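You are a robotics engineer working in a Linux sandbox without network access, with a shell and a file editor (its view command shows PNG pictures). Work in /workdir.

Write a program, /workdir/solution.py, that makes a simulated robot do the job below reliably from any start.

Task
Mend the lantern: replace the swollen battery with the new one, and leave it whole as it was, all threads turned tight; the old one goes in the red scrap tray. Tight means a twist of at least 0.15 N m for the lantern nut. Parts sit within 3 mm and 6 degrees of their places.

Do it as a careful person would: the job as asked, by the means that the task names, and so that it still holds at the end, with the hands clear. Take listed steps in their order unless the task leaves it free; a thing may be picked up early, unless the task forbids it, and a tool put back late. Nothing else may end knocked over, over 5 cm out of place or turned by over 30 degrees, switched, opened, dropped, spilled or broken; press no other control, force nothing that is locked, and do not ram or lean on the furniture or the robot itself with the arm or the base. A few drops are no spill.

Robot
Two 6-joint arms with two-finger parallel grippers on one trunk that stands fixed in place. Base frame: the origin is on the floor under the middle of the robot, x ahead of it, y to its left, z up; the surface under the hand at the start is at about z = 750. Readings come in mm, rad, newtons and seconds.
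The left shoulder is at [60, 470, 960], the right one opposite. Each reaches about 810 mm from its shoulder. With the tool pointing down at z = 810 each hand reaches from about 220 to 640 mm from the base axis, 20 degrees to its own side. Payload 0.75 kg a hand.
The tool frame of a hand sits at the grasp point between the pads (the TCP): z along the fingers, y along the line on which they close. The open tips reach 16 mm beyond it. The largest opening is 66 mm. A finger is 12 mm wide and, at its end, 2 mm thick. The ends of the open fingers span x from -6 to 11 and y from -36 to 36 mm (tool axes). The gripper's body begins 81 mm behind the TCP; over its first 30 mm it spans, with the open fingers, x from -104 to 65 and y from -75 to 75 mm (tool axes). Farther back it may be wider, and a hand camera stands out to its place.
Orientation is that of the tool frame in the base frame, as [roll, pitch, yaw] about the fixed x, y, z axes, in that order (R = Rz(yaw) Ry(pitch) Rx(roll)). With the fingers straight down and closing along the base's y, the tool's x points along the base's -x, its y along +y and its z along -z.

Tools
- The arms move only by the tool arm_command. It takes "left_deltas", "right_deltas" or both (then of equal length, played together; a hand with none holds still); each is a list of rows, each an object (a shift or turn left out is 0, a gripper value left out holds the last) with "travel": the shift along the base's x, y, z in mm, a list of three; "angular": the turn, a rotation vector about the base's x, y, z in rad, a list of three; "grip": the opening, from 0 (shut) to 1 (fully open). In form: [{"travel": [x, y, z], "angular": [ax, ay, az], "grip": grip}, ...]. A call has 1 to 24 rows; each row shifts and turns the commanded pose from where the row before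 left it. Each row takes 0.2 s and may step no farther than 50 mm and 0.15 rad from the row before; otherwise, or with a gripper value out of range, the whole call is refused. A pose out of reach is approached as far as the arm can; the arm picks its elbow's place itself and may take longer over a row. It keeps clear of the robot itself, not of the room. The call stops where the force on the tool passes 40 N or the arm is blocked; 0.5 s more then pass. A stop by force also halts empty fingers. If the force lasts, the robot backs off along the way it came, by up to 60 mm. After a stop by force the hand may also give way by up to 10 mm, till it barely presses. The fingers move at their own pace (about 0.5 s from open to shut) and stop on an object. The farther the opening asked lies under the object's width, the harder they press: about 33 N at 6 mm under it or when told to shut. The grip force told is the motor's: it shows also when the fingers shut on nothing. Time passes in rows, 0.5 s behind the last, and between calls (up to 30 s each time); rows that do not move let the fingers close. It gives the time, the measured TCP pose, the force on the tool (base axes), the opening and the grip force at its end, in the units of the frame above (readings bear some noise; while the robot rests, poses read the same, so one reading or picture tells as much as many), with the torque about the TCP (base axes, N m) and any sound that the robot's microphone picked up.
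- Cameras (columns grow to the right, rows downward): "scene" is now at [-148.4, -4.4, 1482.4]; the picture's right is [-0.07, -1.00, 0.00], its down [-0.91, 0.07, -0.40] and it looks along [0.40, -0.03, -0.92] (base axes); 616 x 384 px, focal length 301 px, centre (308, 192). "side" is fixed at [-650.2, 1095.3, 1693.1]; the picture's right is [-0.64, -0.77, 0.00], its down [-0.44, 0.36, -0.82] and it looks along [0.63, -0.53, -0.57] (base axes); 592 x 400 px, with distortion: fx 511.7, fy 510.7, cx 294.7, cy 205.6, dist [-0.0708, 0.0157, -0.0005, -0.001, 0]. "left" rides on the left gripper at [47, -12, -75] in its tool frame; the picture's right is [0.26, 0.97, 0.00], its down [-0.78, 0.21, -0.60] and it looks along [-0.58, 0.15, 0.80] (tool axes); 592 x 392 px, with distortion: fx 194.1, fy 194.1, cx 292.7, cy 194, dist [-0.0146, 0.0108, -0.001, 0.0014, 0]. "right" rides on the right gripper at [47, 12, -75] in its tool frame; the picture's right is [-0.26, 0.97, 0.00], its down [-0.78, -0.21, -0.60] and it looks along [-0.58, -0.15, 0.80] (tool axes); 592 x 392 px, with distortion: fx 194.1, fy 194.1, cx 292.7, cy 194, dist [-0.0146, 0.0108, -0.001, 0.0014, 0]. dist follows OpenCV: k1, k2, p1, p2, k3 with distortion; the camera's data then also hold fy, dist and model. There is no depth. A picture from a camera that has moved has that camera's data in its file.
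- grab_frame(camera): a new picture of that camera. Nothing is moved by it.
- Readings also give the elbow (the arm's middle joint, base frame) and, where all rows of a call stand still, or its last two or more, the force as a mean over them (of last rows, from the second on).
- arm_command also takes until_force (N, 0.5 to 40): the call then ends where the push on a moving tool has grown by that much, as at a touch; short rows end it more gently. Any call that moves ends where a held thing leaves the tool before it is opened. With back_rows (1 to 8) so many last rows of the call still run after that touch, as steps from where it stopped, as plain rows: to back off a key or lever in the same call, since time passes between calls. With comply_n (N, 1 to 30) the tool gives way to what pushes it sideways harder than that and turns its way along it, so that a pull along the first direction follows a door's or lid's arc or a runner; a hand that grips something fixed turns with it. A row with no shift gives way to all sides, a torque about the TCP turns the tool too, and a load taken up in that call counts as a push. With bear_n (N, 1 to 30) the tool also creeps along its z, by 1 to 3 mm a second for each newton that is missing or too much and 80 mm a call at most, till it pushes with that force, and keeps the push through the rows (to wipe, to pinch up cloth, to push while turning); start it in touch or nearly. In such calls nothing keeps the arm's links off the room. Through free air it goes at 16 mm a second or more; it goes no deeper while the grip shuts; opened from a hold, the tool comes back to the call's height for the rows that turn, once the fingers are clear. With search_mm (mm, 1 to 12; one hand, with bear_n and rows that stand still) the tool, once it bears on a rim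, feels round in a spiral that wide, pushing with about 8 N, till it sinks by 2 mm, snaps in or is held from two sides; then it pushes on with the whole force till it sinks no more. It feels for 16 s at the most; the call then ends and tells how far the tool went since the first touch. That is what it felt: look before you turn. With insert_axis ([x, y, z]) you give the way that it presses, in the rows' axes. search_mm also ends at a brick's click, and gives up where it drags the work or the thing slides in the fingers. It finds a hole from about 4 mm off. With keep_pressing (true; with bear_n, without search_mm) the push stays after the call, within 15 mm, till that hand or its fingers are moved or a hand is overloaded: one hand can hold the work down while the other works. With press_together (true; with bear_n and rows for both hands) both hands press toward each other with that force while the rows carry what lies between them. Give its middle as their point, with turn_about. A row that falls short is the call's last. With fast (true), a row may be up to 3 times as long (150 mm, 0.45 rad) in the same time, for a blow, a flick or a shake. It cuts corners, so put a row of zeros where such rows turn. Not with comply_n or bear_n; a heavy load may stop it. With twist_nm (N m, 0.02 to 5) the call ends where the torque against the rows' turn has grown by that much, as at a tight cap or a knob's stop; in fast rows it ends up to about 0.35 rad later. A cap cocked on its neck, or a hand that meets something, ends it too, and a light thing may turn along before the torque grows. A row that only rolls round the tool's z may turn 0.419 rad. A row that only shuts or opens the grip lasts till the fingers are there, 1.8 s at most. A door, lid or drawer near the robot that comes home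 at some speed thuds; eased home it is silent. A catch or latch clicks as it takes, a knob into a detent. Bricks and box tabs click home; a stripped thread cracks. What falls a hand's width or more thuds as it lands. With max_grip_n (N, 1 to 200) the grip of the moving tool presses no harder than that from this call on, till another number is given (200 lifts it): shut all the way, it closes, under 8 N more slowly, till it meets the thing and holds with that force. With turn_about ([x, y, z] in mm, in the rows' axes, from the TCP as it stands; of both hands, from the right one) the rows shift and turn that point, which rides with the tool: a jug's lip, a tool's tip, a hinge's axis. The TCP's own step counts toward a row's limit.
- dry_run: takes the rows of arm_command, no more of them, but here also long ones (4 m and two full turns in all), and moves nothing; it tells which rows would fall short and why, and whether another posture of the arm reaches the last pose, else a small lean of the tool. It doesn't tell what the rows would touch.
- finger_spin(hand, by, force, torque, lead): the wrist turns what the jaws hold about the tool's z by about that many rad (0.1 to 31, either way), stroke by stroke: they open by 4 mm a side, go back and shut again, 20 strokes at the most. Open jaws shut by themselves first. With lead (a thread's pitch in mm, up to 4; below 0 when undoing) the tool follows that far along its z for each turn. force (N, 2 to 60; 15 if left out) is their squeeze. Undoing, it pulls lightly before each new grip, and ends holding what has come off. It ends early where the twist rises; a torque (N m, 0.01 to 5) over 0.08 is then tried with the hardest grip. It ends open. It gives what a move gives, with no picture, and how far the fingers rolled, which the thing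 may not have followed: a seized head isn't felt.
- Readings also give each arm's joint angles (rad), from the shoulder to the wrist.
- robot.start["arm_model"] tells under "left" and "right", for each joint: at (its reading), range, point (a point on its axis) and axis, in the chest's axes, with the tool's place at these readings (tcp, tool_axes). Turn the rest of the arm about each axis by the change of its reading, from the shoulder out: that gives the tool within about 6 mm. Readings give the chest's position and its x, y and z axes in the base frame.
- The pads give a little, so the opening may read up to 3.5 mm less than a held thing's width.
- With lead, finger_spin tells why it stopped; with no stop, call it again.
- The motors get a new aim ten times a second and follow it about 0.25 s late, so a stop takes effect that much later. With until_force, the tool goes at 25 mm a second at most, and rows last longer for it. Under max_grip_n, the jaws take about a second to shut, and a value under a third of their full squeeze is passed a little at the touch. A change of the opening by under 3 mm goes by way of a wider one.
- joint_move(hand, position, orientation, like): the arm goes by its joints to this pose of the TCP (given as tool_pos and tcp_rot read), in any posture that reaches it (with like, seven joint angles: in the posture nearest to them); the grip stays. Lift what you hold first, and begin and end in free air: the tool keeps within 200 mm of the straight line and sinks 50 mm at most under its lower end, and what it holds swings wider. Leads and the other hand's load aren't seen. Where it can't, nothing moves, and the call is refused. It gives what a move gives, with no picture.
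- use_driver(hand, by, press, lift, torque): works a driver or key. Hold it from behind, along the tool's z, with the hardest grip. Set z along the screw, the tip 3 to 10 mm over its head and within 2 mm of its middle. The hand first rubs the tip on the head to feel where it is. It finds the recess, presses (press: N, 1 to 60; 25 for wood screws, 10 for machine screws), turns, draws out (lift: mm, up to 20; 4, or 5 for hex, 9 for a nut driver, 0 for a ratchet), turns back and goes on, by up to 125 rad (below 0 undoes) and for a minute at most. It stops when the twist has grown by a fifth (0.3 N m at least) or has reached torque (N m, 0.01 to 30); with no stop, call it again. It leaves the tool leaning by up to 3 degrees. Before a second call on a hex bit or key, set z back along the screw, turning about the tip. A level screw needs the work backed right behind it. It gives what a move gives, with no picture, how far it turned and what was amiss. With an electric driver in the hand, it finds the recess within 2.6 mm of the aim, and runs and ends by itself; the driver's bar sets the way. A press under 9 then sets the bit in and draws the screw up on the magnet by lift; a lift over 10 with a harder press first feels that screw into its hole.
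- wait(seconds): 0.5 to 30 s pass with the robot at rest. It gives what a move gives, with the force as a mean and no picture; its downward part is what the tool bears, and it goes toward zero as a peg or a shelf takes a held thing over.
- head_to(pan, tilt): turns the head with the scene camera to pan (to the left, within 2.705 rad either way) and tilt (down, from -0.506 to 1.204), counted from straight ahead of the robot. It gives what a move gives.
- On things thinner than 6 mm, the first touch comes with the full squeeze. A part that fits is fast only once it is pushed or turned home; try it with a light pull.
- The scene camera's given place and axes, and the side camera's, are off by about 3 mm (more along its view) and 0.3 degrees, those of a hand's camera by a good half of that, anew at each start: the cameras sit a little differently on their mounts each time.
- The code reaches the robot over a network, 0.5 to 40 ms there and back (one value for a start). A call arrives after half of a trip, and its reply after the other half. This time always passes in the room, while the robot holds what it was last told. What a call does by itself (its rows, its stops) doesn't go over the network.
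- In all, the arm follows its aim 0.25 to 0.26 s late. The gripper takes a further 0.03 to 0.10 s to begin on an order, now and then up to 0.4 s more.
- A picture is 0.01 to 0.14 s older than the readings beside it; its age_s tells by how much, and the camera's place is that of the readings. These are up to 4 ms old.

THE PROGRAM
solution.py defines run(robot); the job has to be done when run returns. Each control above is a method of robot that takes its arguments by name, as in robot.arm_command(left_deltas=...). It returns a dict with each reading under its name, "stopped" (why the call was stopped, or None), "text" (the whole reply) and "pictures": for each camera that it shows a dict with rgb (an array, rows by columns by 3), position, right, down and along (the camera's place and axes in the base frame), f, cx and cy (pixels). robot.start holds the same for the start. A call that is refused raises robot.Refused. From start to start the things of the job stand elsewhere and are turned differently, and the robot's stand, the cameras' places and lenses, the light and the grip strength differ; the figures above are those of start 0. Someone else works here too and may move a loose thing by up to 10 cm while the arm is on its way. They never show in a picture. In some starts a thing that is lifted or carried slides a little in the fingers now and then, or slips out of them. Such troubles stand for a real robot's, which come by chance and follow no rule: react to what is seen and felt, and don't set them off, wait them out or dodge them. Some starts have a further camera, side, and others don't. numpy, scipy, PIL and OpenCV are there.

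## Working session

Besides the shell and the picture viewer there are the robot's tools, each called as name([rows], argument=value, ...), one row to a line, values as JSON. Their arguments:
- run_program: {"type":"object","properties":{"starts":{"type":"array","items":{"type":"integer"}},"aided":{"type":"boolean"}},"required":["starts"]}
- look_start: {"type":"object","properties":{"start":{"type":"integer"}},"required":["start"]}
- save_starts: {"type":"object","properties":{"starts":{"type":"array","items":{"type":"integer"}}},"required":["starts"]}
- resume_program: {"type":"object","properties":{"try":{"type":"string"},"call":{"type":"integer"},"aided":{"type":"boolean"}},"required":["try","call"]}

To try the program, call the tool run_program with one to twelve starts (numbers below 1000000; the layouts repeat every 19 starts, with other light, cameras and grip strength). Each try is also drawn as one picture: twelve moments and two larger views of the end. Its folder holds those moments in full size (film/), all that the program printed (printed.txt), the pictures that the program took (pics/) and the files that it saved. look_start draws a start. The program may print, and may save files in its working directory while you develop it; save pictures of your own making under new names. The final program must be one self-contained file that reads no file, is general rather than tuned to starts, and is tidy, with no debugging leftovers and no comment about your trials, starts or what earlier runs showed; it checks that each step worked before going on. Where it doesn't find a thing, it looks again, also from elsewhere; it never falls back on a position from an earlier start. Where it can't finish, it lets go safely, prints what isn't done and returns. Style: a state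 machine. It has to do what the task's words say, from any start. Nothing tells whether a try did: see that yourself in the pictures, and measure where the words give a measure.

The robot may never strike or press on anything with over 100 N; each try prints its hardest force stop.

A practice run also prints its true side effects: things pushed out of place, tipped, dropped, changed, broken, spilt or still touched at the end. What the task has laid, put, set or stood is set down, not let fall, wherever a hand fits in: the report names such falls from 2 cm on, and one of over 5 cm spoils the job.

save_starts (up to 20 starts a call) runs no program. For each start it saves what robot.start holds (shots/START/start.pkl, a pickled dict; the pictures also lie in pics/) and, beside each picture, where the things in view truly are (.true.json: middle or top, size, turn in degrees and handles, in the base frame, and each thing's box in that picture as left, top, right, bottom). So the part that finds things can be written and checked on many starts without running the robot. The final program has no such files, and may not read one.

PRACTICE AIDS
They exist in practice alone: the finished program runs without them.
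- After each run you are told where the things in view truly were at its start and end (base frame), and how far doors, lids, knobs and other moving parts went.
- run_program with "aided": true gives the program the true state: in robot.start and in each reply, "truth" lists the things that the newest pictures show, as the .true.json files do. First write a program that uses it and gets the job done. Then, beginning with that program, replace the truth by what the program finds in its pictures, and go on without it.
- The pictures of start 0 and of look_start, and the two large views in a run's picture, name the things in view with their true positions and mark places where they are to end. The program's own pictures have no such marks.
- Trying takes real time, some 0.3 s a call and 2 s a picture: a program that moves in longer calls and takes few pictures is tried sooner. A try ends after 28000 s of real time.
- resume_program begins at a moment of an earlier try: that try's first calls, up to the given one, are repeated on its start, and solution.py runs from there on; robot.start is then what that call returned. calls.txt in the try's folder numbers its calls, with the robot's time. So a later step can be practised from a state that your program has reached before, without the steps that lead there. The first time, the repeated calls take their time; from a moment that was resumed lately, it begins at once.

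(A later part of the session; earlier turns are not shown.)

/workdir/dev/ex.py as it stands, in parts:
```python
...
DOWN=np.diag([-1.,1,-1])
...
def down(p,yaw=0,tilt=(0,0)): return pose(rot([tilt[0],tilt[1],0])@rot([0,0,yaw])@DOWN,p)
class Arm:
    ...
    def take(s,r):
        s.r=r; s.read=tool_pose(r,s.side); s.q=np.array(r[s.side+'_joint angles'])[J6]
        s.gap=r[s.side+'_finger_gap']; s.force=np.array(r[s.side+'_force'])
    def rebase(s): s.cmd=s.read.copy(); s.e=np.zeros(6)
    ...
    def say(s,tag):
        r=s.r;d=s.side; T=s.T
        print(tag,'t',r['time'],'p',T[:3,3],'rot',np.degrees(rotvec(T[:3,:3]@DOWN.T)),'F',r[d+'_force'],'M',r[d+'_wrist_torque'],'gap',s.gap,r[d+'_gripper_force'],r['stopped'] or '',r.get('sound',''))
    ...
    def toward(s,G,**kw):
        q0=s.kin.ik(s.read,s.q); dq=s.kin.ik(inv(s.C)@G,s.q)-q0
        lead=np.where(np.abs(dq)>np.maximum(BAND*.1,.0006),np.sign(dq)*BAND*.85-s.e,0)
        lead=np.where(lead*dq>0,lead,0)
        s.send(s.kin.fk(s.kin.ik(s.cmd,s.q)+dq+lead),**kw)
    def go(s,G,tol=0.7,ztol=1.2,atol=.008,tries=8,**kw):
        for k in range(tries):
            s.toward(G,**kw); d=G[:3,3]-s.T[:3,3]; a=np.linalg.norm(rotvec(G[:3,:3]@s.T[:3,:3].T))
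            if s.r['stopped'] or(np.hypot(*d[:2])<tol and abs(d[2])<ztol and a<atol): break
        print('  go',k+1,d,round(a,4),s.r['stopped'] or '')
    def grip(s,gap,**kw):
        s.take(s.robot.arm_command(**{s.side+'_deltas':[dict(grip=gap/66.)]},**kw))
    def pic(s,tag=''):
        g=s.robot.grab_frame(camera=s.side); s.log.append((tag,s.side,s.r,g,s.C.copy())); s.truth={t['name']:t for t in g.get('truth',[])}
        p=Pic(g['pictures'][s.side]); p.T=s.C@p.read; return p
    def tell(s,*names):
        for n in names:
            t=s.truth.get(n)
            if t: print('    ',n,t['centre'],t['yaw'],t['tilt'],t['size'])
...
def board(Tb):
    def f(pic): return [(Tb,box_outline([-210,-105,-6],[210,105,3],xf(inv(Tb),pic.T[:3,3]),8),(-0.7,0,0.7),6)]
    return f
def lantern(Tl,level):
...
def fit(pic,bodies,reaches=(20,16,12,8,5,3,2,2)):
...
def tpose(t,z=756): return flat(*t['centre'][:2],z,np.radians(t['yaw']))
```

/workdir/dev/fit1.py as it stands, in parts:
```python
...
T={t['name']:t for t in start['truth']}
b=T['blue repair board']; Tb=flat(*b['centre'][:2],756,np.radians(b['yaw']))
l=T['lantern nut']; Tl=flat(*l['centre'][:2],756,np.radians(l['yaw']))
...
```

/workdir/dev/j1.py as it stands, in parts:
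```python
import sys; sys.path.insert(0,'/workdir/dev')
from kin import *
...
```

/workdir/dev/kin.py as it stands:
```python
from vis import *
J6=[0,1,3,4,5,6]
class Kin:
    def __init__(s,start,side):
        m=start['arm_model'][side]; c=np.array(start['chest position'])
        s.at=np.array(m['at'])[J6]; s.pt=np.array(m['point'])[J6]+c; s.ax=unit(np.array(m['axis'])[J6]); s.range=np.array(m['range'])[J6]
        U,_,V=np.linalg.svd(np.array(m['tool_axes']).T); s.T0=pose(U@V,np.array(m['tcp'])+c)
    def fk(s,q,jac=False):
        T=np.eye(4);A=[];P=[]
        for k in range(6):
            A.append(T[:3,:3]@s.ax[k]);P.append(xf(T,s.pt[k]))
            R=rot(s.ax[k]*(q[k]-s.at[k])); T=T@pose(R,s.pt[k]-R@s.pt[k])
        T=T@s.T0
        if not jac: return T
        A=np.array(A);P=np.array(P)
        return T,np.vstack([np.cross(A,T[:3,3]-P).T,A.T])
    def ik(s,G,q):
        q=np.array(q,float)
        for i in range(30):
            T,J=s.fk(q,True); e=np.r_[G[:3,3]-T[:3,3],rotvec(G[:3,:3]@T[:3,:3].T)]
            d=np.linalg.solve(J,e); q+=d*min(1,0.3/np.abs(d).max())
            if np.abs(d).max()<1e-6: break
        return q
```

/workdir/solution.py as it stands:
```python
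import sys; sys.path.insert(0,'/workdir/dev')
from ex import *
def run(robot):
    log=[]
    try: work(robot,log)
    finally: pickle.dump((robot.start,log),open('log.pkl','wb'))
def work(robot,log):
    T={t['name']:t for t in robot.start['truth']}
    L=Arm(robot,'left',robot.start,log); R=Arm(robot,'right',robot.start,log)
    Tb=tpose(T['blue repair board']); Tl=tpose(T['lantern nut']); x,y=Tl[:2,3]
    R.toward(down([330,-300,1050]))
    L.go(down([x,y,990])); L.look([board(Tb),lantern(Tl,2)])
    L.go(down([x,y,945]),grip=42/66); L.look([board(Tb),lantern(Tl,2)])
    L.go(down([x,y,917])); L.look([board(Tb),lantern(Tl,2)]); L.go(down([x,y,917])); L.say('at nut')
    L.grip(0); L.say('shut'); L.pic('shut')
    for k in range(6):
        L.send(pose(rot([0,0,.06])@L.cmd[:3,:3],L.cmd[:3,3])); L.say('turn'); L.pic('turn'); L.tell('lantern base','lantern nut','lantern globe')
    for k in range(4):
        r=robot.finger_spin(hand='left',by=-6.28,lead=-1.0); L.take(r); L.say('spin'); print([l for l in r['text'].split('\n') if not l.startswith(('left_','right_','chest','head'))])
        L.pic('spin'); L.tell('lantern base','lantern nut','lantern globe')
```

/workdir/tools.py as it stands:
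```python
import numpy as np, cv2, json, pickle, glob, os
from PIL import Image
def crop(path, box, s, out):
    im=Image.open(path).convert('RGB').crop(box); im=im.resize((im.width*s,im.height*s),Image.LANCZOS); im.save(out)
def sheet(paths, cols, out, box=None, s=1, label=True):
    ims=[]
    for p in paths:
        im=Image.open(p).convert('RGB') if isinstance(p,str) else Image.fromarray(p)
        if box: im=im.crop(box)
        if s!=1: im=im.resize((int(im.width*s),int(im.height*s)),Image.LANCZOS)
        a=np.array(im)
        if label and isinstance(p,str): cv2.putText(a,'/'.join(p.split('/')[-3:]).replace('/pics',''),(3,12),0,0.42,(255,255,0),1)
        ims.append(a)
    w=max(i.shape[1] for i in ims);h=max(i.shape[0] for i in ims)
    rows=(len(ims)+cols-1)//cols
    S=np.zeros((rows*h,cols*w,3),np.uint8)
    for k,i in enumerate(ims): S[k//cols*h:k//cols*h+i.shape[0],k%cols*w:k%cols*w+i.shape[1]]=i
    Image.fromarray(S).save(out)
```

```bash
cd /workdir; head -32 runs/005_start0/printed.txt | cut -c1-170; cat runs/005_start0/calls.txt | tr '\n' ';'; python3 -c "
from tools import *
fs=sorted(glob.glob('runs/005_start0/pics/*_left.png'))[1:]
sheet([fs[i] for i in (2,3,9,10,11,13)],3,'v/a.png')
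"
```

```text
  go 4 [-0.6  0.  -1. ] 0.0042 
  look 244 0.84 [ 1.88 -0.86 -0.82] [ 1.34 -1.22 -2.35]
  go 3 [ 0.52 -0.27  1.08] 0.0073 
  look 228 0.82 [ 1.23 -1.21 -1.06] [ 1.32 -1.28 -2.59]
  go 3 [0.12 0.25 1.  ] 0.003 
  look 210 0.85 [ 1.57 -1.32 -1.32] [ 1.32 -1.07 -2.71]
  go 1 [-0.45  0.41 -1.01] 0.0019 
at nut t 14.2 p [275.45 181.59 918.01] rot [-0.   -0.07  0.08] F [5.6, -8.0, -1.6] M [0.12, -0.01, 0.0] gap 42.0 0.1  
shut t 15.2 p [275.35 181.59 918.21] rot [-0.12 -0.07  0.08] F [6.1, -7.5, 0.1] M [0.0, 0.12, 0.02] gap 26.8 32.9  
turn t 15.9 p [276.19 182.55 918.35] rot [ 0.06 -0.36  3.11] F [8.6, -8.6, -0.1] M [0.26, 0.14, -0.1] gap 26.8 32.9  
     lantern base [275.0, 183.0, 831.0] -91.0 0 [100.0, 60.0, 149.0]
     lantern nut [276.0, 183.0, 906.0] -91.0 0 [28.0, 28.0, 16.0]
     lantern globe [276.0, 183.0, 864.0] -91.0 0 [58.0, 58.0, 68.0]
turn t 16.7 p [276.61 183.02 918.47] rot [ 0.   -0.44  6.61] F [4.7, -5.3, -0.2] M [0.02, 0.1, -0.06] gap 26.8 33.1  
     lantern base [276.0, 184.0, 831.0] -90.0 1 [100.0, 60.0, 149.0]
     lantern nut [276.0, 184.0, 906.0] -87.0 1 [28.0, 28.0, 16.0]
     lantern globe [276.0, 184.0, 864.0] -90.0 1 [58.0, 58.0, 68.0]
turn t 17.4 p [276.61 183.02 918.47] rot [ 0.   -0.51 10.1 ] F [4.7, -5.9, 0.5] M [-0.05, 0.17, -0.08] gap 26.8 32.7  
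     lantern base [276.0, 184.0, 831.0] -90.0 1 [100.0, 60.0, 149.0]
     lantern nut [276.0, 184.0, 906.0] -84.0 1 [28.0, 28.0, 16.0]
     lantern globe [276.0, 184.0, 864.0] -90.0 1 [58.0, 58.0, 68.0]
turn t 18.1 p [276.61 183.02 918.47] rot [ 0.06 -0.57 13.65] F [5.8, -5.7, 0.0] M [0.0, 0.16, -0.02] gap 26.8 32.9  
     lantern base [276.0, 184.0, 831.0] -87.0 1 [100.0, 60.0, 149.0]
     lantern nut [276.0, 184.0, 906.0] -80.0 1 [28.0, 28.0, 16.0]
     lantern globe [277.0, 184.0, 864.0] -87.0 1 [58.0, 58.0, 68.0]
turn t 18.9 p [276.95 183.61 918.28] rot [ 0.17 -1.02 17.2 ] F [6.4, -7.8, 0.5] M [0.13, 0.34, -0.06] gap 26.8 33.3  
     lantern base [275.0, 185.0, 830.0] -86.0 0 [100.0, 60.0, 149.0]
     lantern nut [276.0, 185.0, 906.0] -77.0 0 [28.0, 28.0, 16.0]
     lantern globe [276.0, 185.0, 864.0] -86.0 0 [58.0, 58.0, 68.0]
turn t 19.6 p [276.85 183.72 918.29] rot [ 0.13 -1.08 20.29] F [7.0, -7.4, -0.7] M [0.52, 0.35, -0.09] gap 26.8 33.2  
     lantern base [275.0, 185.0, 830.0] -86.0 0 [100.0, 60.0, 149.0]
     lantern nut [276.0, 185.0, 906.0] -74.0 0 [28.0, 28.0, 16.0]
1 3.1 s arm_command;2 6.3 s arm_command;3 7.0 s arm_command;4 7.7 s arm_command;5 8.4 s arm_command;6 8.4 s grab_frame;7 9.6 s arm_command;8 10.3 s arm_command;9 11.0 s arm_command;10 11.1 s grab_frame;11 12.0 s arm_command;12 12.8 s arm_command;13 13.5 s arm_command;14 13.5 s grab_frame;15 14.2 s arm_command;16 15.2 s arm_command;17 15.2 s grab_frame;18 15.9 s arm_command;19 15.9 s grab_frame;20 16.7 s arm_command;21 16.7 s grab_frame;22 17.4 s arm_command;23 17.4 s grab_frame;24 18.1 s arm_command;25 18.2 s grab_frame;26 18.9 s arm_command;27 18.9 s grab_frame;28 19.6 s arm_command;29 19.6 s grab_frame;30 101.9 s finger_spin;31 101.9 s grab_frame;32 141.5 s finger_spin;33 141.5 s grab_frame;34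 174.1 s finger_spin;35 174.1 s grab_frame;36 191.1 s finger_spin;37 191.1 s grab_frame;
```

View /workdir/v/a.png

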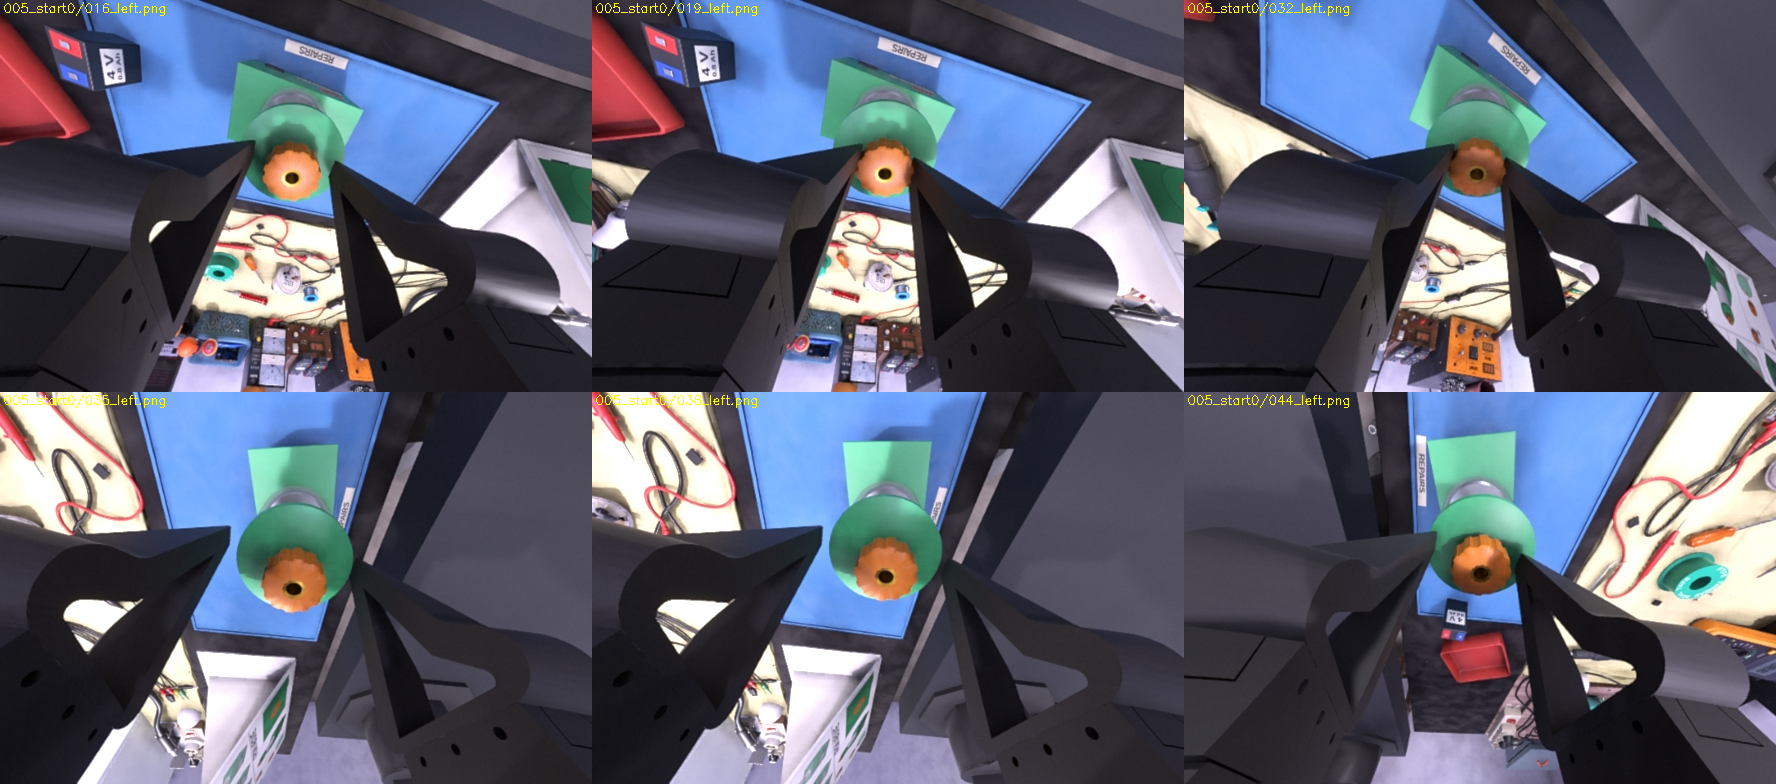

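View /workdir/runs/005_start0/film.png

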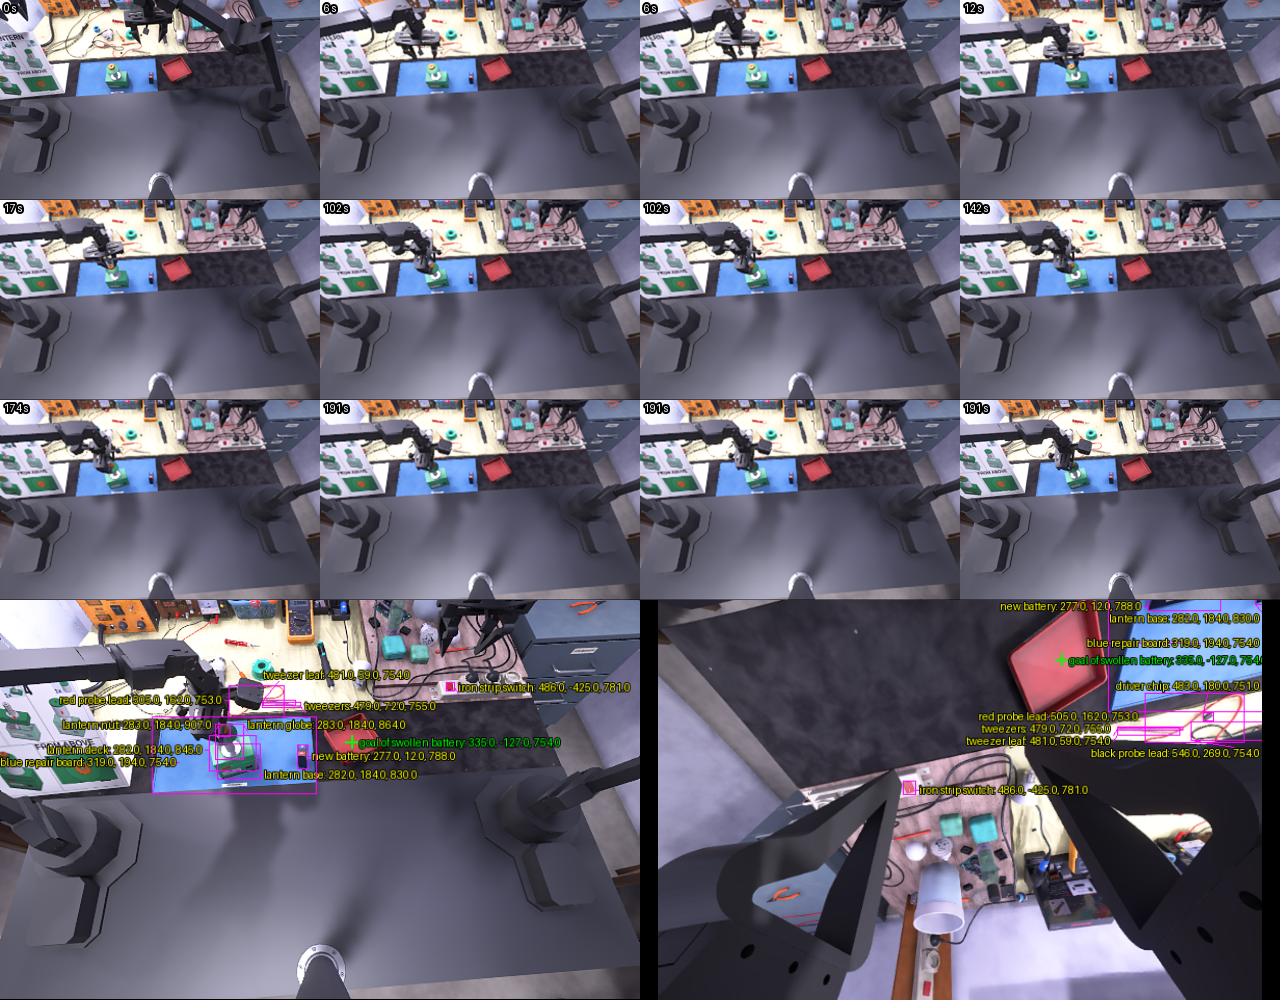

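```bash
cd /workdir; for d in runs/00*; do stat -c '%n %y' $d/solution.py $d/log.pkl $d/film.png | cut -c1-62; done; stat -c '%n %y' runs/005_start0/pics/*_left.png | cut -c1-70; ps aux | head -20
```

```text
runs/002_start0/solution.py 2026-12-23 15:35:40.527423680 +000
runs/002_start0/log.pkl 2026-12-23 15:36:46.077745394 +0000
runs/002_start0/film.png 1970-01-01 00:00:00.000000000 +0000
runs/003_start0/solution.py 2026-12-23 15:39:45.950454640 +000
runs/003_start0/log.pkl 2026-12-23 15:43:31.085762477 +0000
runs/003_start0/film.png 1970-01-01 00:00:00.000000000 +0000
runs/004_start1/solution.py 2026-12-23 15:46:22.762180442 +000
runs/004_start1/log.pkl 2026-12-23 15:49:45.645778275 +0000
runs/004_start1/film.png 1970-01-01 00:00:00.000000000 +0000
runs/004_start4/solution.py 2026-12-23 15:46:24.764736764 +000
runs/004_start4/log.pkl 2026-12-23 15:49:40.421778055 +0000
runs/004_start4/film.png 1970-01-01 00:00:00.000000000 +0000
runs/005_start0/solution.py 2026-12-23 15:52:24.205434346 +000
runs/005_start0/log.pkl 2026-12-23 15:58:14.225799726 +0000
runs/005_start0/film.png 1970-01-01 00:00:00.000000000 +0000
runs/005_start0/pics/000_left.png 1970-01-01 00:00:00.000000000 +0000
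runs/005_start0/pics/007_left.png 1970-01-01 00:00:00.000000000 +0000
runs/005_start0/pics/011_left.png 1970-01-01 00:00:00.000000000 +0000
runs/005_start0/pics/016_left.png 1970-01-01 00:00:00.000000000 +0000
runs/005_start0/pics/019_left.png 1970-01-01 00:00:00.000000000 +0000
runs/005_start0/pics/021_left.png 1970-01-01 00:00:00.000000000 +0000
runs/005_start0/pics/023_left.png 1970-01-01 00:00:00.000000000 +0000
runs/005_start0/pics/026_left.png 1970-01-01 00:00:00.000000000 +0000
runs/005_start0/pics/028_left.png 1970-01-01 00:00:00.000000000 +0000
runs/005_start0/pics/030_left.png 1970-01-01 00:00:00.000000000 +0000
runs/005_start0/pics/032_left.png 1970-01-01 00:00:00.000000000 +0000
runs/005_start0/pics/035_left.png 1970-01-01 00:00:00.000000000 +0000
runs/005_start0/pics/038_left.png 1970-01-01 00:00:00.000000000 +0000
runs/005_start0/pics/041_left.png 1970-01-01 00:00:00.000000000 +0000
runs/005_start0/pics/044_left.png 1970-01-01 00:00:00.000000000 +0000
USER       PID %CPU %MEM    VSZ   RSS TTY      STAT START   TIME COMMAND
root         1  0.3  0.3  64732 12724 ?        S<Ll 15:25   0:06 /process_api --firecracker-init --addr 0.0.0.0:2024 --max-ws-buffer-size 32768 --block-local-connections --log-vsock-port 5002 --control-vsock-port 5001 --listen-vsock-port 2024 --tcp-readiness-only --auth-required
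root         2  0.0  0.0      0     0 ?        S    15:25   0:00 [kthreadd]
root         3  0.0  0.0      0     0 ?        S    15:25   0:00 [pool_workqueue_release]
root         4  0.0  0.0      0     0 ?        I<   15:25   0:00 [kworker/R-rcu_gp]
root         5  0.0  0.0      0     0 ?        I<   15:25   0:00 [kworker/R-sync_wq]
root         6  0.0  0.0      0     0 ?        I<   15:25   0:00 [kworker/R-kvfree_rcu_reclaim]
root         7  0.0  0.0      0     0 ?        I<   15:25   0:00 [kworker/R-slub_flushwq]
root         8  0.0  0.0      0     0 ?        I<   15:25   0:00 [kworker/R-netns]
root        10  0.0  0.0      0     0 ?        I<   15:25   0:00 [kworker/0:0H-kblockd]
root        11  0.0  0.0      0     0 ?        I    15:25   0:00 [kworker/0:1-virtio_vsock]
root        13  0.0  0.0      0     0 ?        I<   15:25   0:00 [kworker/R-mm_percpu_wq]
root        14  0.0  0.0      0     0 ?        S    15:25   0:00 [ksoftirqd/0]
root        15  0.0  0.0      0     0 ?        I    15:25   0:00 [rcu_preempt]
root        16  0.0  0.0      0     0 ?        S    15:25   0:00 [rcu_exp_par_gp_kthread_worker/0]
root        17  0.0  0.0      0     0 ?        S    15:25   0:00 [rcu_exp_gp_kthread_worker]
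root        18  0.0  0.0      0     0 ?        S    15:25   0:00 [migration/0]
root        19  0.0  0.0      0     0 ?        I<   15:25   0:00 [kworker/R-vmap_drain]
root        20  0.0  0.0      0     0 ?        I<   15:25   0:00 [kworker/R-vmap_drain_helpers]
root        21  0.0  0.0      0     0 ?        S    15:25   0:00 [cpuhp/0]
```

```bash
cd /workdir; cat >> dev/ex.py <<'E'
def extra(r): return [l for l in r['text'].split('\n') if not l.startswith(('left_','right_','chest','head','time','left joints','right joints'))]
def roll(s,a,grip=None,per=.41,**kw):
    z=s.cmd[:3,2]; n=int(np.ceil(abs(a)/per)); row=dict(angular=[float(v) for v in z*a/n])
    if grip is not None: row['grip']=grip
    s.take(s.robot.arm_command(**{s.side+'_deltas':[row]*n},**kw)); s.cmd[:3,:3]=rot(z*a)@s.cmd[:3,:3]
    if s.r['stopped'] or 'bear_n' in kw: s.rebase()
def yaw_of(T): R=T[:3,:3]@DOWN.T; return np.arctan2(R[1,0],R[0,0])
Arm.roll=roll
def spot(Tb,taken,maxr=500):
    g=np.array([[a,b,0] for a in range(-150,171,10) for b in range(-55,56,10)]); P=xf(Tb,g)[:,:2]
    d=np.min([np.linalg.norm(P-t[:2],axis=1)-t[2] for t in taken],0)
    d-=np.maximum(np.linalg.norm(P-[60,470],axis=1)-maxr,0)*2+np.maximum(300-P[:,0],0)
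    return P[d.argmax()]
E
cat > solution.py <<'E'
import sys; sys.path.insert(0,'/workdir/dev')
from ex import *
def run(robot):
    log=[]
    try: work(robot,log)
    finally: pickle.dump((robot.start,log),open('log.pkl','wb'))
def work(robot,log):
    T={t['name']:t for t in robot.start['truth']}
    L=Arm(robot,'left',robot.start,log); R=Arm(robot,'right',robot.start,log)
    Tb=tpose(T['blue repair board']); Tl=tpose(T['lantern nut']); x,y=Tl[:2,3]
    names=('lantern base','lantern nut','lantern globe','lantern deck','swollen battery')
    def relook(level):
        nonlocal Tl,x,y
        p=L.pic('look'); t=L.truth['lantern base']; Tl=tpose(t); Tl[:2,3]+=Tl[:2,1]*1.0; x,y=Tl[:2,3]
        e=fit(p,[board(Tb),lantern(Tl,level)]); L.C=p.T@inv(p.read)
    R.toward(down([330,-300,1050]))
    L.go(down([x,y,990])); relook(2)
    L.go(down([x,y,945]),grip=42/66); relook(2)
    L.go(down([x,y,918])); L.roll(1.57); relook(2)
    z=918
    for k in range(18):
        L.go(down([x,y,z],-1.57),tol=.6,ztol=1.5)
        L.grip(0); L.say('shut')
        if k==0:
            for i in range(4): L.roll(-.1,bear_n=10); L.say('break'); print(extra(L.r))
            L.roll(-2.74)
        else: L.roll(-3.14)
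        L.say('rolled'); L.pic('rolled'); L.tell(*names[:3])
        nz=L.truth['lantern nut']['centre'][2]
        if nz>=911:
            G=L.T.copy(); G[2,3]+=5; L.toward(G); L.say('pull'); L.pic('pull'); L.tell(*names[:3])
            if L.truth['lantern nut']['centre'][2]-L.truth['lantern globe']['centre'][2]>51: break
            G[2,3]-=5; L.go(G,tol=2,atol=.03)
        L.grip(38); L.roll(3.14); z=nz+12
        if k%3==0: relook(2)
    L.go(down([x,y,960],1.57),tol=2,ztol=4,atol=.03); L.pic('nut up'); L.roll(1.57)
    taken=[(x,y,60),(*T['new battery']['centre'][:2],25)]
    def put(p,z,yaw,gap):
        L.go(down([*p,L.T[2,3]],yaw),tol=3,ztol=5,atol=.03); L.go(down([*p,z+10],yaw),tol=2,ztol=2); L.pic('over'); L.tell(*names)
        L.go(down([*p,z],yaw),tol=2,ztol=1.5); L.say('down'); L.grip(gap); L.pic('put'); L.tell(*names); L.toward(down([*p,z+40],yaw)); L.toward(down([*p,990],yaw)); L.pic('left'); 
    p=spot(Tb,taken); taken.append((*p,20)); put(p,776,0,45)
    L.go(down([x,y,960]),grip=1); relook(2)
    L.go(down([x,y,925])); relook(2); L.go(down([x,y,895])); L.pic('at globe'); L.grip(0); L.say('globe'); 
    for z in (915,935,955,985): L.go(down([x,y,z]),tol=1.5,ztol=4); L.say('up'); L.pic('globe up'); L.tell(*names)
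    p=spot(Tb,taken); taken.append((*p,35)); put(p,895-74,0,66)
    yaw=np.arctan2(Tl[1,0],Tl[0,0])+np.pi/2
    for d in ((-70,0),(0,60),(0,0)):
        L.go(down([x+d[0],y+d[1],935],yaw),tol=2,ztol=3); relook(1)
    L.go(down([x,y,910],yaw),grip=45/66); relook(1); L.go(down([x,y,878],yaw)); L.pic('at deck'); L.grip(0); L.say('deck')
    for z in (900,925,950,990): L.go(down([x,y,z],yaw),tol=1.5,ztol=4); L.say('up'); L.pic('deck up'); L.tell(*names)
    p=spot(Tb,taken); taken.append((*p,55)); put(p,878-50,0,45)
    L.grip(66)
    for d in ((0,0,0),(-60,0,0),(30,40,0),(0,0,1.57),(0,0,-1.57),(0,50,-1.57)):
        L.go(down([x+d[0],y+d[1],935],yaw+d[2]),tol=3,ztol=3,atol=.03); relook(0); L.tell('swollen battery')
    print(L.truth)
E
```

```text
(no output)
```

run_program(starts=[0,15], aided=true)

```text
start 0: the program ran to its end; ended at 255 s after 281 calls; force stops 1, the hardest at 54 N; side effects: none; picture: runs/006_start0/film.png
truly, at the start (base frame, mm): lantern base middle [274.0, 182.0, 830.0], turned -94.0 degrees; new battery middle [277.0, 13.0, 788.0], turned -97.0 degrees; lantern deck middle [275.0, 182.0, 845.0], turned -94.0 degrees; lantern globe middle [275.0, 182.0, 864.0], turned -94.0 degrees; lantern nut middle [275.0, 182.0, 906.0], turned -94.0 degrees; red scrap tray inside top [335.0, -127.0, 754.0], turned -68.0 degrees; red scrap tray middle [335.0, -127.0, 765.0], turned -68.0 degrees; blue repair board middle [319.0, 194.0, 754.0], turned -90.0 degrees; lantern leaflet middle [327.0, 680.0, 883.0], turned -88.0 degrees; tweezers middle [479.0, 72.0, 755.0], turned 76.0 degrees; tweezer leaf middle [481.0, 59.0, 754.0], turned to -0.0 degrees (shut 0.0, open 4.0); driver chip middle [483.0, 180.0, 751.0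], turned -50.0 degrees; red probe lead middle [505.0, 162.0, 753.0]; black tester clip middle [546.0, 360.0, 755.0], turned -56.0 degrees; green hook clip lead middle [571.0, 500.0, 752.0]; yellow hook clip lead middle [575.0, 503.0, 752.0]
truly, at the end (base frame, mm): lantern base middle [278.0, 178.0, 830.0], turned 96.0 degrees; new battery middle [277.0, 13.0, 788.0], turned -97.0 degrees; lantern deck middle [362.0, 255.0, 795.0], turned -90.0 degrees; lantern globe middle [364.0, 67.0, 790.0], turned 97.0 degrees; lantern nut middle [365.0, 341.0, 764.0], turned 164.0 degrees; swollen battery middle [280.0, 151.0, 793.0], turned 96.0 degrees; red scrap tray inside top [335.0, -127.0, 754.0], turned -68.0 degrees; lantern leaflet middle [327.0, 680.0, 883.0], turned -88.0 degrees; bulb diffuser middle [495.0, 762.0, 768.0], turned -90.0 degrees; green hook clip lead middle [571.0, 500.0, 752.0]; yellow hook clip lead middle [575.0, 503.0, 752.0]; iron strip switch middle [486.0, -425.0, 781.0], turned to -12.0 degrees (shut -12.0, open 12.0); short stand iron plug middle [487.0, -480.0, 801.0], turned 90.0 degrees; black crocodile clip lead middle [591.0, 517.0, 753.0]; red hook clip lead middle [584.0, 501.0, 752.0]; red scrap tray middle [335.0, -127.0, 765.0], turned -68.0 degrees
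truly, parts that move: tweezer leaf turns from 0 (shut) to 4 (open) degrees: -0 at the start, -0 to -0 on the way, -0 at the end; iron strip switch turns from -12 (shut) to 12 (open) degrees: -12 at the start, -12 to -12 on the way, -12 at the end
entre': [362.0, 255.0, 795.0], 'size': [100.0, 58.0, 78.0], 'yaw': -90.0, 'tilt': 0, 'foot_top_z': [756.0, 834.0]}, 'lantern globe': {'name': 'lantern globe', 'centre': [364.0, 67.0, 790.0], 'size': [58.0, 58.0, 68.0], 'yaw': 97.0, 'tilt': 0, 'foot_top_z': [756.0, 824.0]}, 'lantern nut': {'name': 'lantern nut', 'centre': [365.0, 341.0, 764.0], 'size': [28.0, 28.0, 16.0], 'yaw': 164.0, 'tilt': 0, 'foot_top_z': [756.0, 772.0]}, 'red scrap tray inside': {'name': 'red scrap tray inside', 'top': [335.0, -127.0, 754.0], 'size': [110.0, 110.0], 'yaw': -68.0}, 'lantern leaflet': {'name': 'lantern leaflet', 'centre': [327.0, 680.0, 883.0], 'size': [420.0, 193.0, 265.0], 'yaw': -88.0, 'tilt': 0, 'foot_top_z': [750.0, 1015.0]}, 'bulb diffuser': {'name': 'bulb diffuser', 'centre': [495.0, 762.0, 768.0], 'size': [58.0, 55.0, 37.0], 'yaw': -90.0, 'tilt': 0, 'foot_top_z': [750.0, 787.0]}, 'green hook clip lead': {'name': 'green hook clip lead', 'centre': [571.0, 500.0, 752.0], 'corners': [[686.0, 413.0, 755.0], [493.0, 627.0, 755.0], [493.0, 627.0, 755.0], [686.0, 413.0, 755.0]], 'top_z': 755.0}, 'yellow hook clip lead': {'name': 'yellow hook clip lead', 'centre': [575.0, 503.0, 752.0], 'corners': [[687.0, 416.0, 755.0], [504.0, 629.0, 755.0], [504.0, 629.0, 755.0], [687.0, 416.0, 755.0]], 'top_z': 755.0}, 'iron strip switch': {'name': 'iron strip switch', 'centre': [486.0, -425.0, 781.0], 'moves': 'turns', 'axis': [0.0, 1.0, 0.0], 'pivot': [487.0, -425.0, 778.0], 'now': -12.0, 'shut_open': [-12.0, 12.0]}, 'short stand iron plug': {'name': 'short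 stand iron plug', 'centre': [487.0, -480.0, 801.0], 'size': [34.0, 34.0, 42.0], 'yaw': 90.0, 'tilt': 0, 'foot_top_z': [780.0, 822.0]}, 'black crocodile clip lead': {'name': 'black crocodile clip lead', 'centre': [591.0, 517.0, 753.0], 'corners': [[690.0, 422.0, 755.0], [514.0, 608.0, 761.0], [495.0, 610.0, 755.0], [690.0, 422.0, 755.0]], 'top_z': 761.0}, 'red hook clip lead': {'name': 'red hook clip lead', 'centre': [584.0, 501.0, 752.0], 'corners': [[688.0, 419.0, 755.0], [521.0, 618.0, 755.0], [521.0, 618.0, 755.0], [688.0, 419.0, 755.0]], 'top_z': 755.0}, 'red scrap tray': {'name': 'red scrap tray', 'centre': [335.0, -127.0, 765.0], 'size': [120.0, 120.0, 30.0], 'yaw': -68.0, 'tilt': 0, 'foot_top_z': [750.0, 780.0]}, 'usb lead socket lead': {'name': 'usb lead socket lead', 'centre': [598.0, 530.0, 752.0], 'corners': [[691.0, 424.0, 755.0], [528.0, 656.0, 754.0], [528.0, 656.0, 754.0], [691.0, 424.0, 755.0]], 'top_z': 755.0}}

start 15: the program ran to its end; ended at 329 s after 350 calls; force stops 14, the hardest at 58 N; side effects: none; picture: runs/006_start15/film.png
truly, at the start (base frame, mm): lantern base middle [357.0, 118.0, 830.0], turned -75.0 degrees; new battery middle [333.0, -15.0, 788.0], turned -118.0 degrees; lantern deck middle [358.0, 118.0, 845.0], turned -75.0 degrees; lantern globe middle [358.0, 118.0, 864.0], turned -75.0 degrees; lantern nut middle [358.0, 118.0, 906.0], turned -75.0 degrees; red scrap tray inside top [447.0, -163.0, 754.0], turned -85.0 degrees; red scrap tray middle [447.0, -163.0, 765.0], turned -85.0 degrees; tweezers middle [529.0, 22.0, 755.0], turned 76.0 degrees; blue repair board middle [366.0, 152.0, 754.0], turned -90.0 degrees; empty bulb housing middle [600.0, -222.0, 769.0], turned 71.0 degrees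; desoldering pump middle [656.0, -125.0, 763.0], turned -173.0 degrees; red probe lead middle [555.0, 112.0, 753.0]; red test probe middle [594.0, 96.0, 755.0], turned 97.0 degrees; bridge rectifier middle [662.0, 10.0, 752.0], turned -98.0 degrees
truly, at the end (base frame, mm): lantern base middle [302.0, 204.0, 830.0], turned -92.0 degrees; new battery middle [334.0, -16.0, 788.0], turned -118.0 degrees; lantern deck middle [303.0, 204.0, 845.0], turned -92.0 degrees; lantern globe middle [303.0, 204.0, 864.0], turned 99.0 degrees; lantern nut middle [303.0, 204.0, 907.0], turned 102.0 degrees; red scrap tray inside top [447.0, -163.0, 754.0], turned -85.0 degrees; red scrap tray middle [447.0, -163.0, 765.0], turned -85.0 degrees; iron strip switch middle [536.0, -475.0, 781.0], turned to -12.0 degrees (shut -12.0, open 12.0); short stand iron plug middle [537.0, -530.0, 801.0], turned 90.0 degrees; empty bulb housing middle [600.0, -222.0, 769.0], turned 71.0 degrees; lantern leaflet middle [363.0, 643.0, 883.0], turned -93.0 degrees; spring stand iron plug middle [537.0, -590.0, 801.0], turned 90.0 degrees; black crocodile clip middle [523.0, 561.0, 754.0], turned 176.0 degrees; black tester clip middle [596.0, 310.0, 755.0], turned -56.0 degrees; green hook clip lead middle [621.0, 450.0, 752.0]; yellow hook clip lead middle [625.0, 453.0, 752.0]
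truly, parts that move: iron strip switch turns from -12 (shut) to 12 (open) degrees: -12 at the start, -12 to -12 on the way, -12 at the end; tweezer leaf turns from 0 (shut) to 4 (open) degrees: -0 at the start, -0 to -0 on the way, -0 at the end
4.0, 64.0], 'yaw': -118.0, 'tilt': 0, 'foot_top_z': [756.0, 820.0]}, 'lantern deck': {'name': 'lantern deck', 'centre': [303.0, 204.0, 845.0], 'size': [100.0, 58.0, 78.0], 'yaw': -92.0, 'tilt': 0, 'foot_top_z': [806.0, 884.0]}, 'lantern globe': {'name': 'lantern globe', 'centre': [303.0, 204.0, 864.0], 'size': [58.0, 58.0, 68.0], 'yaw': 99.0, 'tilt': 0, 'foot_top_z': [830.0, 898.0]}, 'lantern nut': {'name': 'lantern nut', 'centre': [303.0, 204.0, 907.0], 'size': [28.0, 28.0, 16.0], 'yaw': 102.0, 'tilt': 0, 'foot_top_z': [899.0, 915.0]}, 'red scrap tray inside': {'name': 'red scrap tray inside', 'top': [447.0, -163.0, 754.0], 'size': [110.0, 110.0], 'yaw': -85.0}, 'red scrap tray': {'name': 'red scrap tray', 'centre': [447.0, -163.0, 765.0], 'size': [120.0, 120.0, 30.0], 'yaw': -85.0, 'tilt': 0, 'foot_top_z': [750.0, 780.0]}, 'iron strip switch': {'name': 'iron strip switch', 'centre': [536.0, -475.0, 781.0], 'moves': 'turns', 'axis': [0.0, 1.0, 0.0], 'pivot': [537.0, -475.0, 778.0], 'now': -12.0, 'shut_open': [-12.0, 12.0]}, 'short stand iron plug': {'name': 'short stand iron plug', 'centre': [537.0, -530.0, 801.0], 'size': [34.0, 34.0, 42.0], 'yaw': 90.0, 'tilt': 0, 'foot_top_z': [780.0, 822.0]}, 'empty bulb housing': {'name': 'empty bulb housing', 'centre': [600.0, -222.0, 769.0], 'size': [58.0, 57.0, 73.0], 'yaw': 71.0, 'tilt': 76, 'foot_top_z': [730.0, 809.0]}, 'lantern leaflet': {'name': 'lantern leaflet', 'centre': [363.0, 643.0, 883.0], 'size': [420.0, 193.0, 265.0], 'yaw': -93.0, 'tilt': 0, 'foot_top_z': [750.0, 1015.0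]}, 'spring stand iron plug': {'name': 'spring stand iron plug', 'centre': [537.0, -590.0, 801.0], 'size': [34.0, 34.0, 42.0], 'yaw': 90.0, 'tilt': 0, 'foot_top_z': [780.0, 822.0]}, 'black crocodile clip': {'name': 'black crocodile clip', 'centre': [523.0, 561.0, 754.0], 'size': [43.0, 10.0, 9.0], 'yaw': 176.0, 'tilt': 3, 'foot_top_z': [749.0, 760.0]}, 'black tester clip': {'name': 'black tester clip', 'centre': [596.0, 310.0, 755.0], 'size': [43.0, 13.0, 9.0], 'yaw': -56.0, 'tilt': 0, 'foot_top_z': [750.0, 759.0]}, 'green hook clip lead': {'name': 'green hook clip lead', 'centre': [621.0, 450.0, 752.0], 'corners': [[736.0, 363.0, 755.0], [543.0, 577.0, 755.0], [543.0, 577.0, 755.0], [736.0, 363.0, 755.0]], 'top_z': 755.0}, 'yellow hook clip lead': {'name': 'yellow hook clip lead', 'centre': [625.0, 453.0, 752.0], 'corners': [[737.0, 366.0, 755.0], [554.0, 579.0, 755.0], [554.0, 579.0, 755.0], [737.0, 366.0, 755.0]], 'top_z': 755.0}}
```

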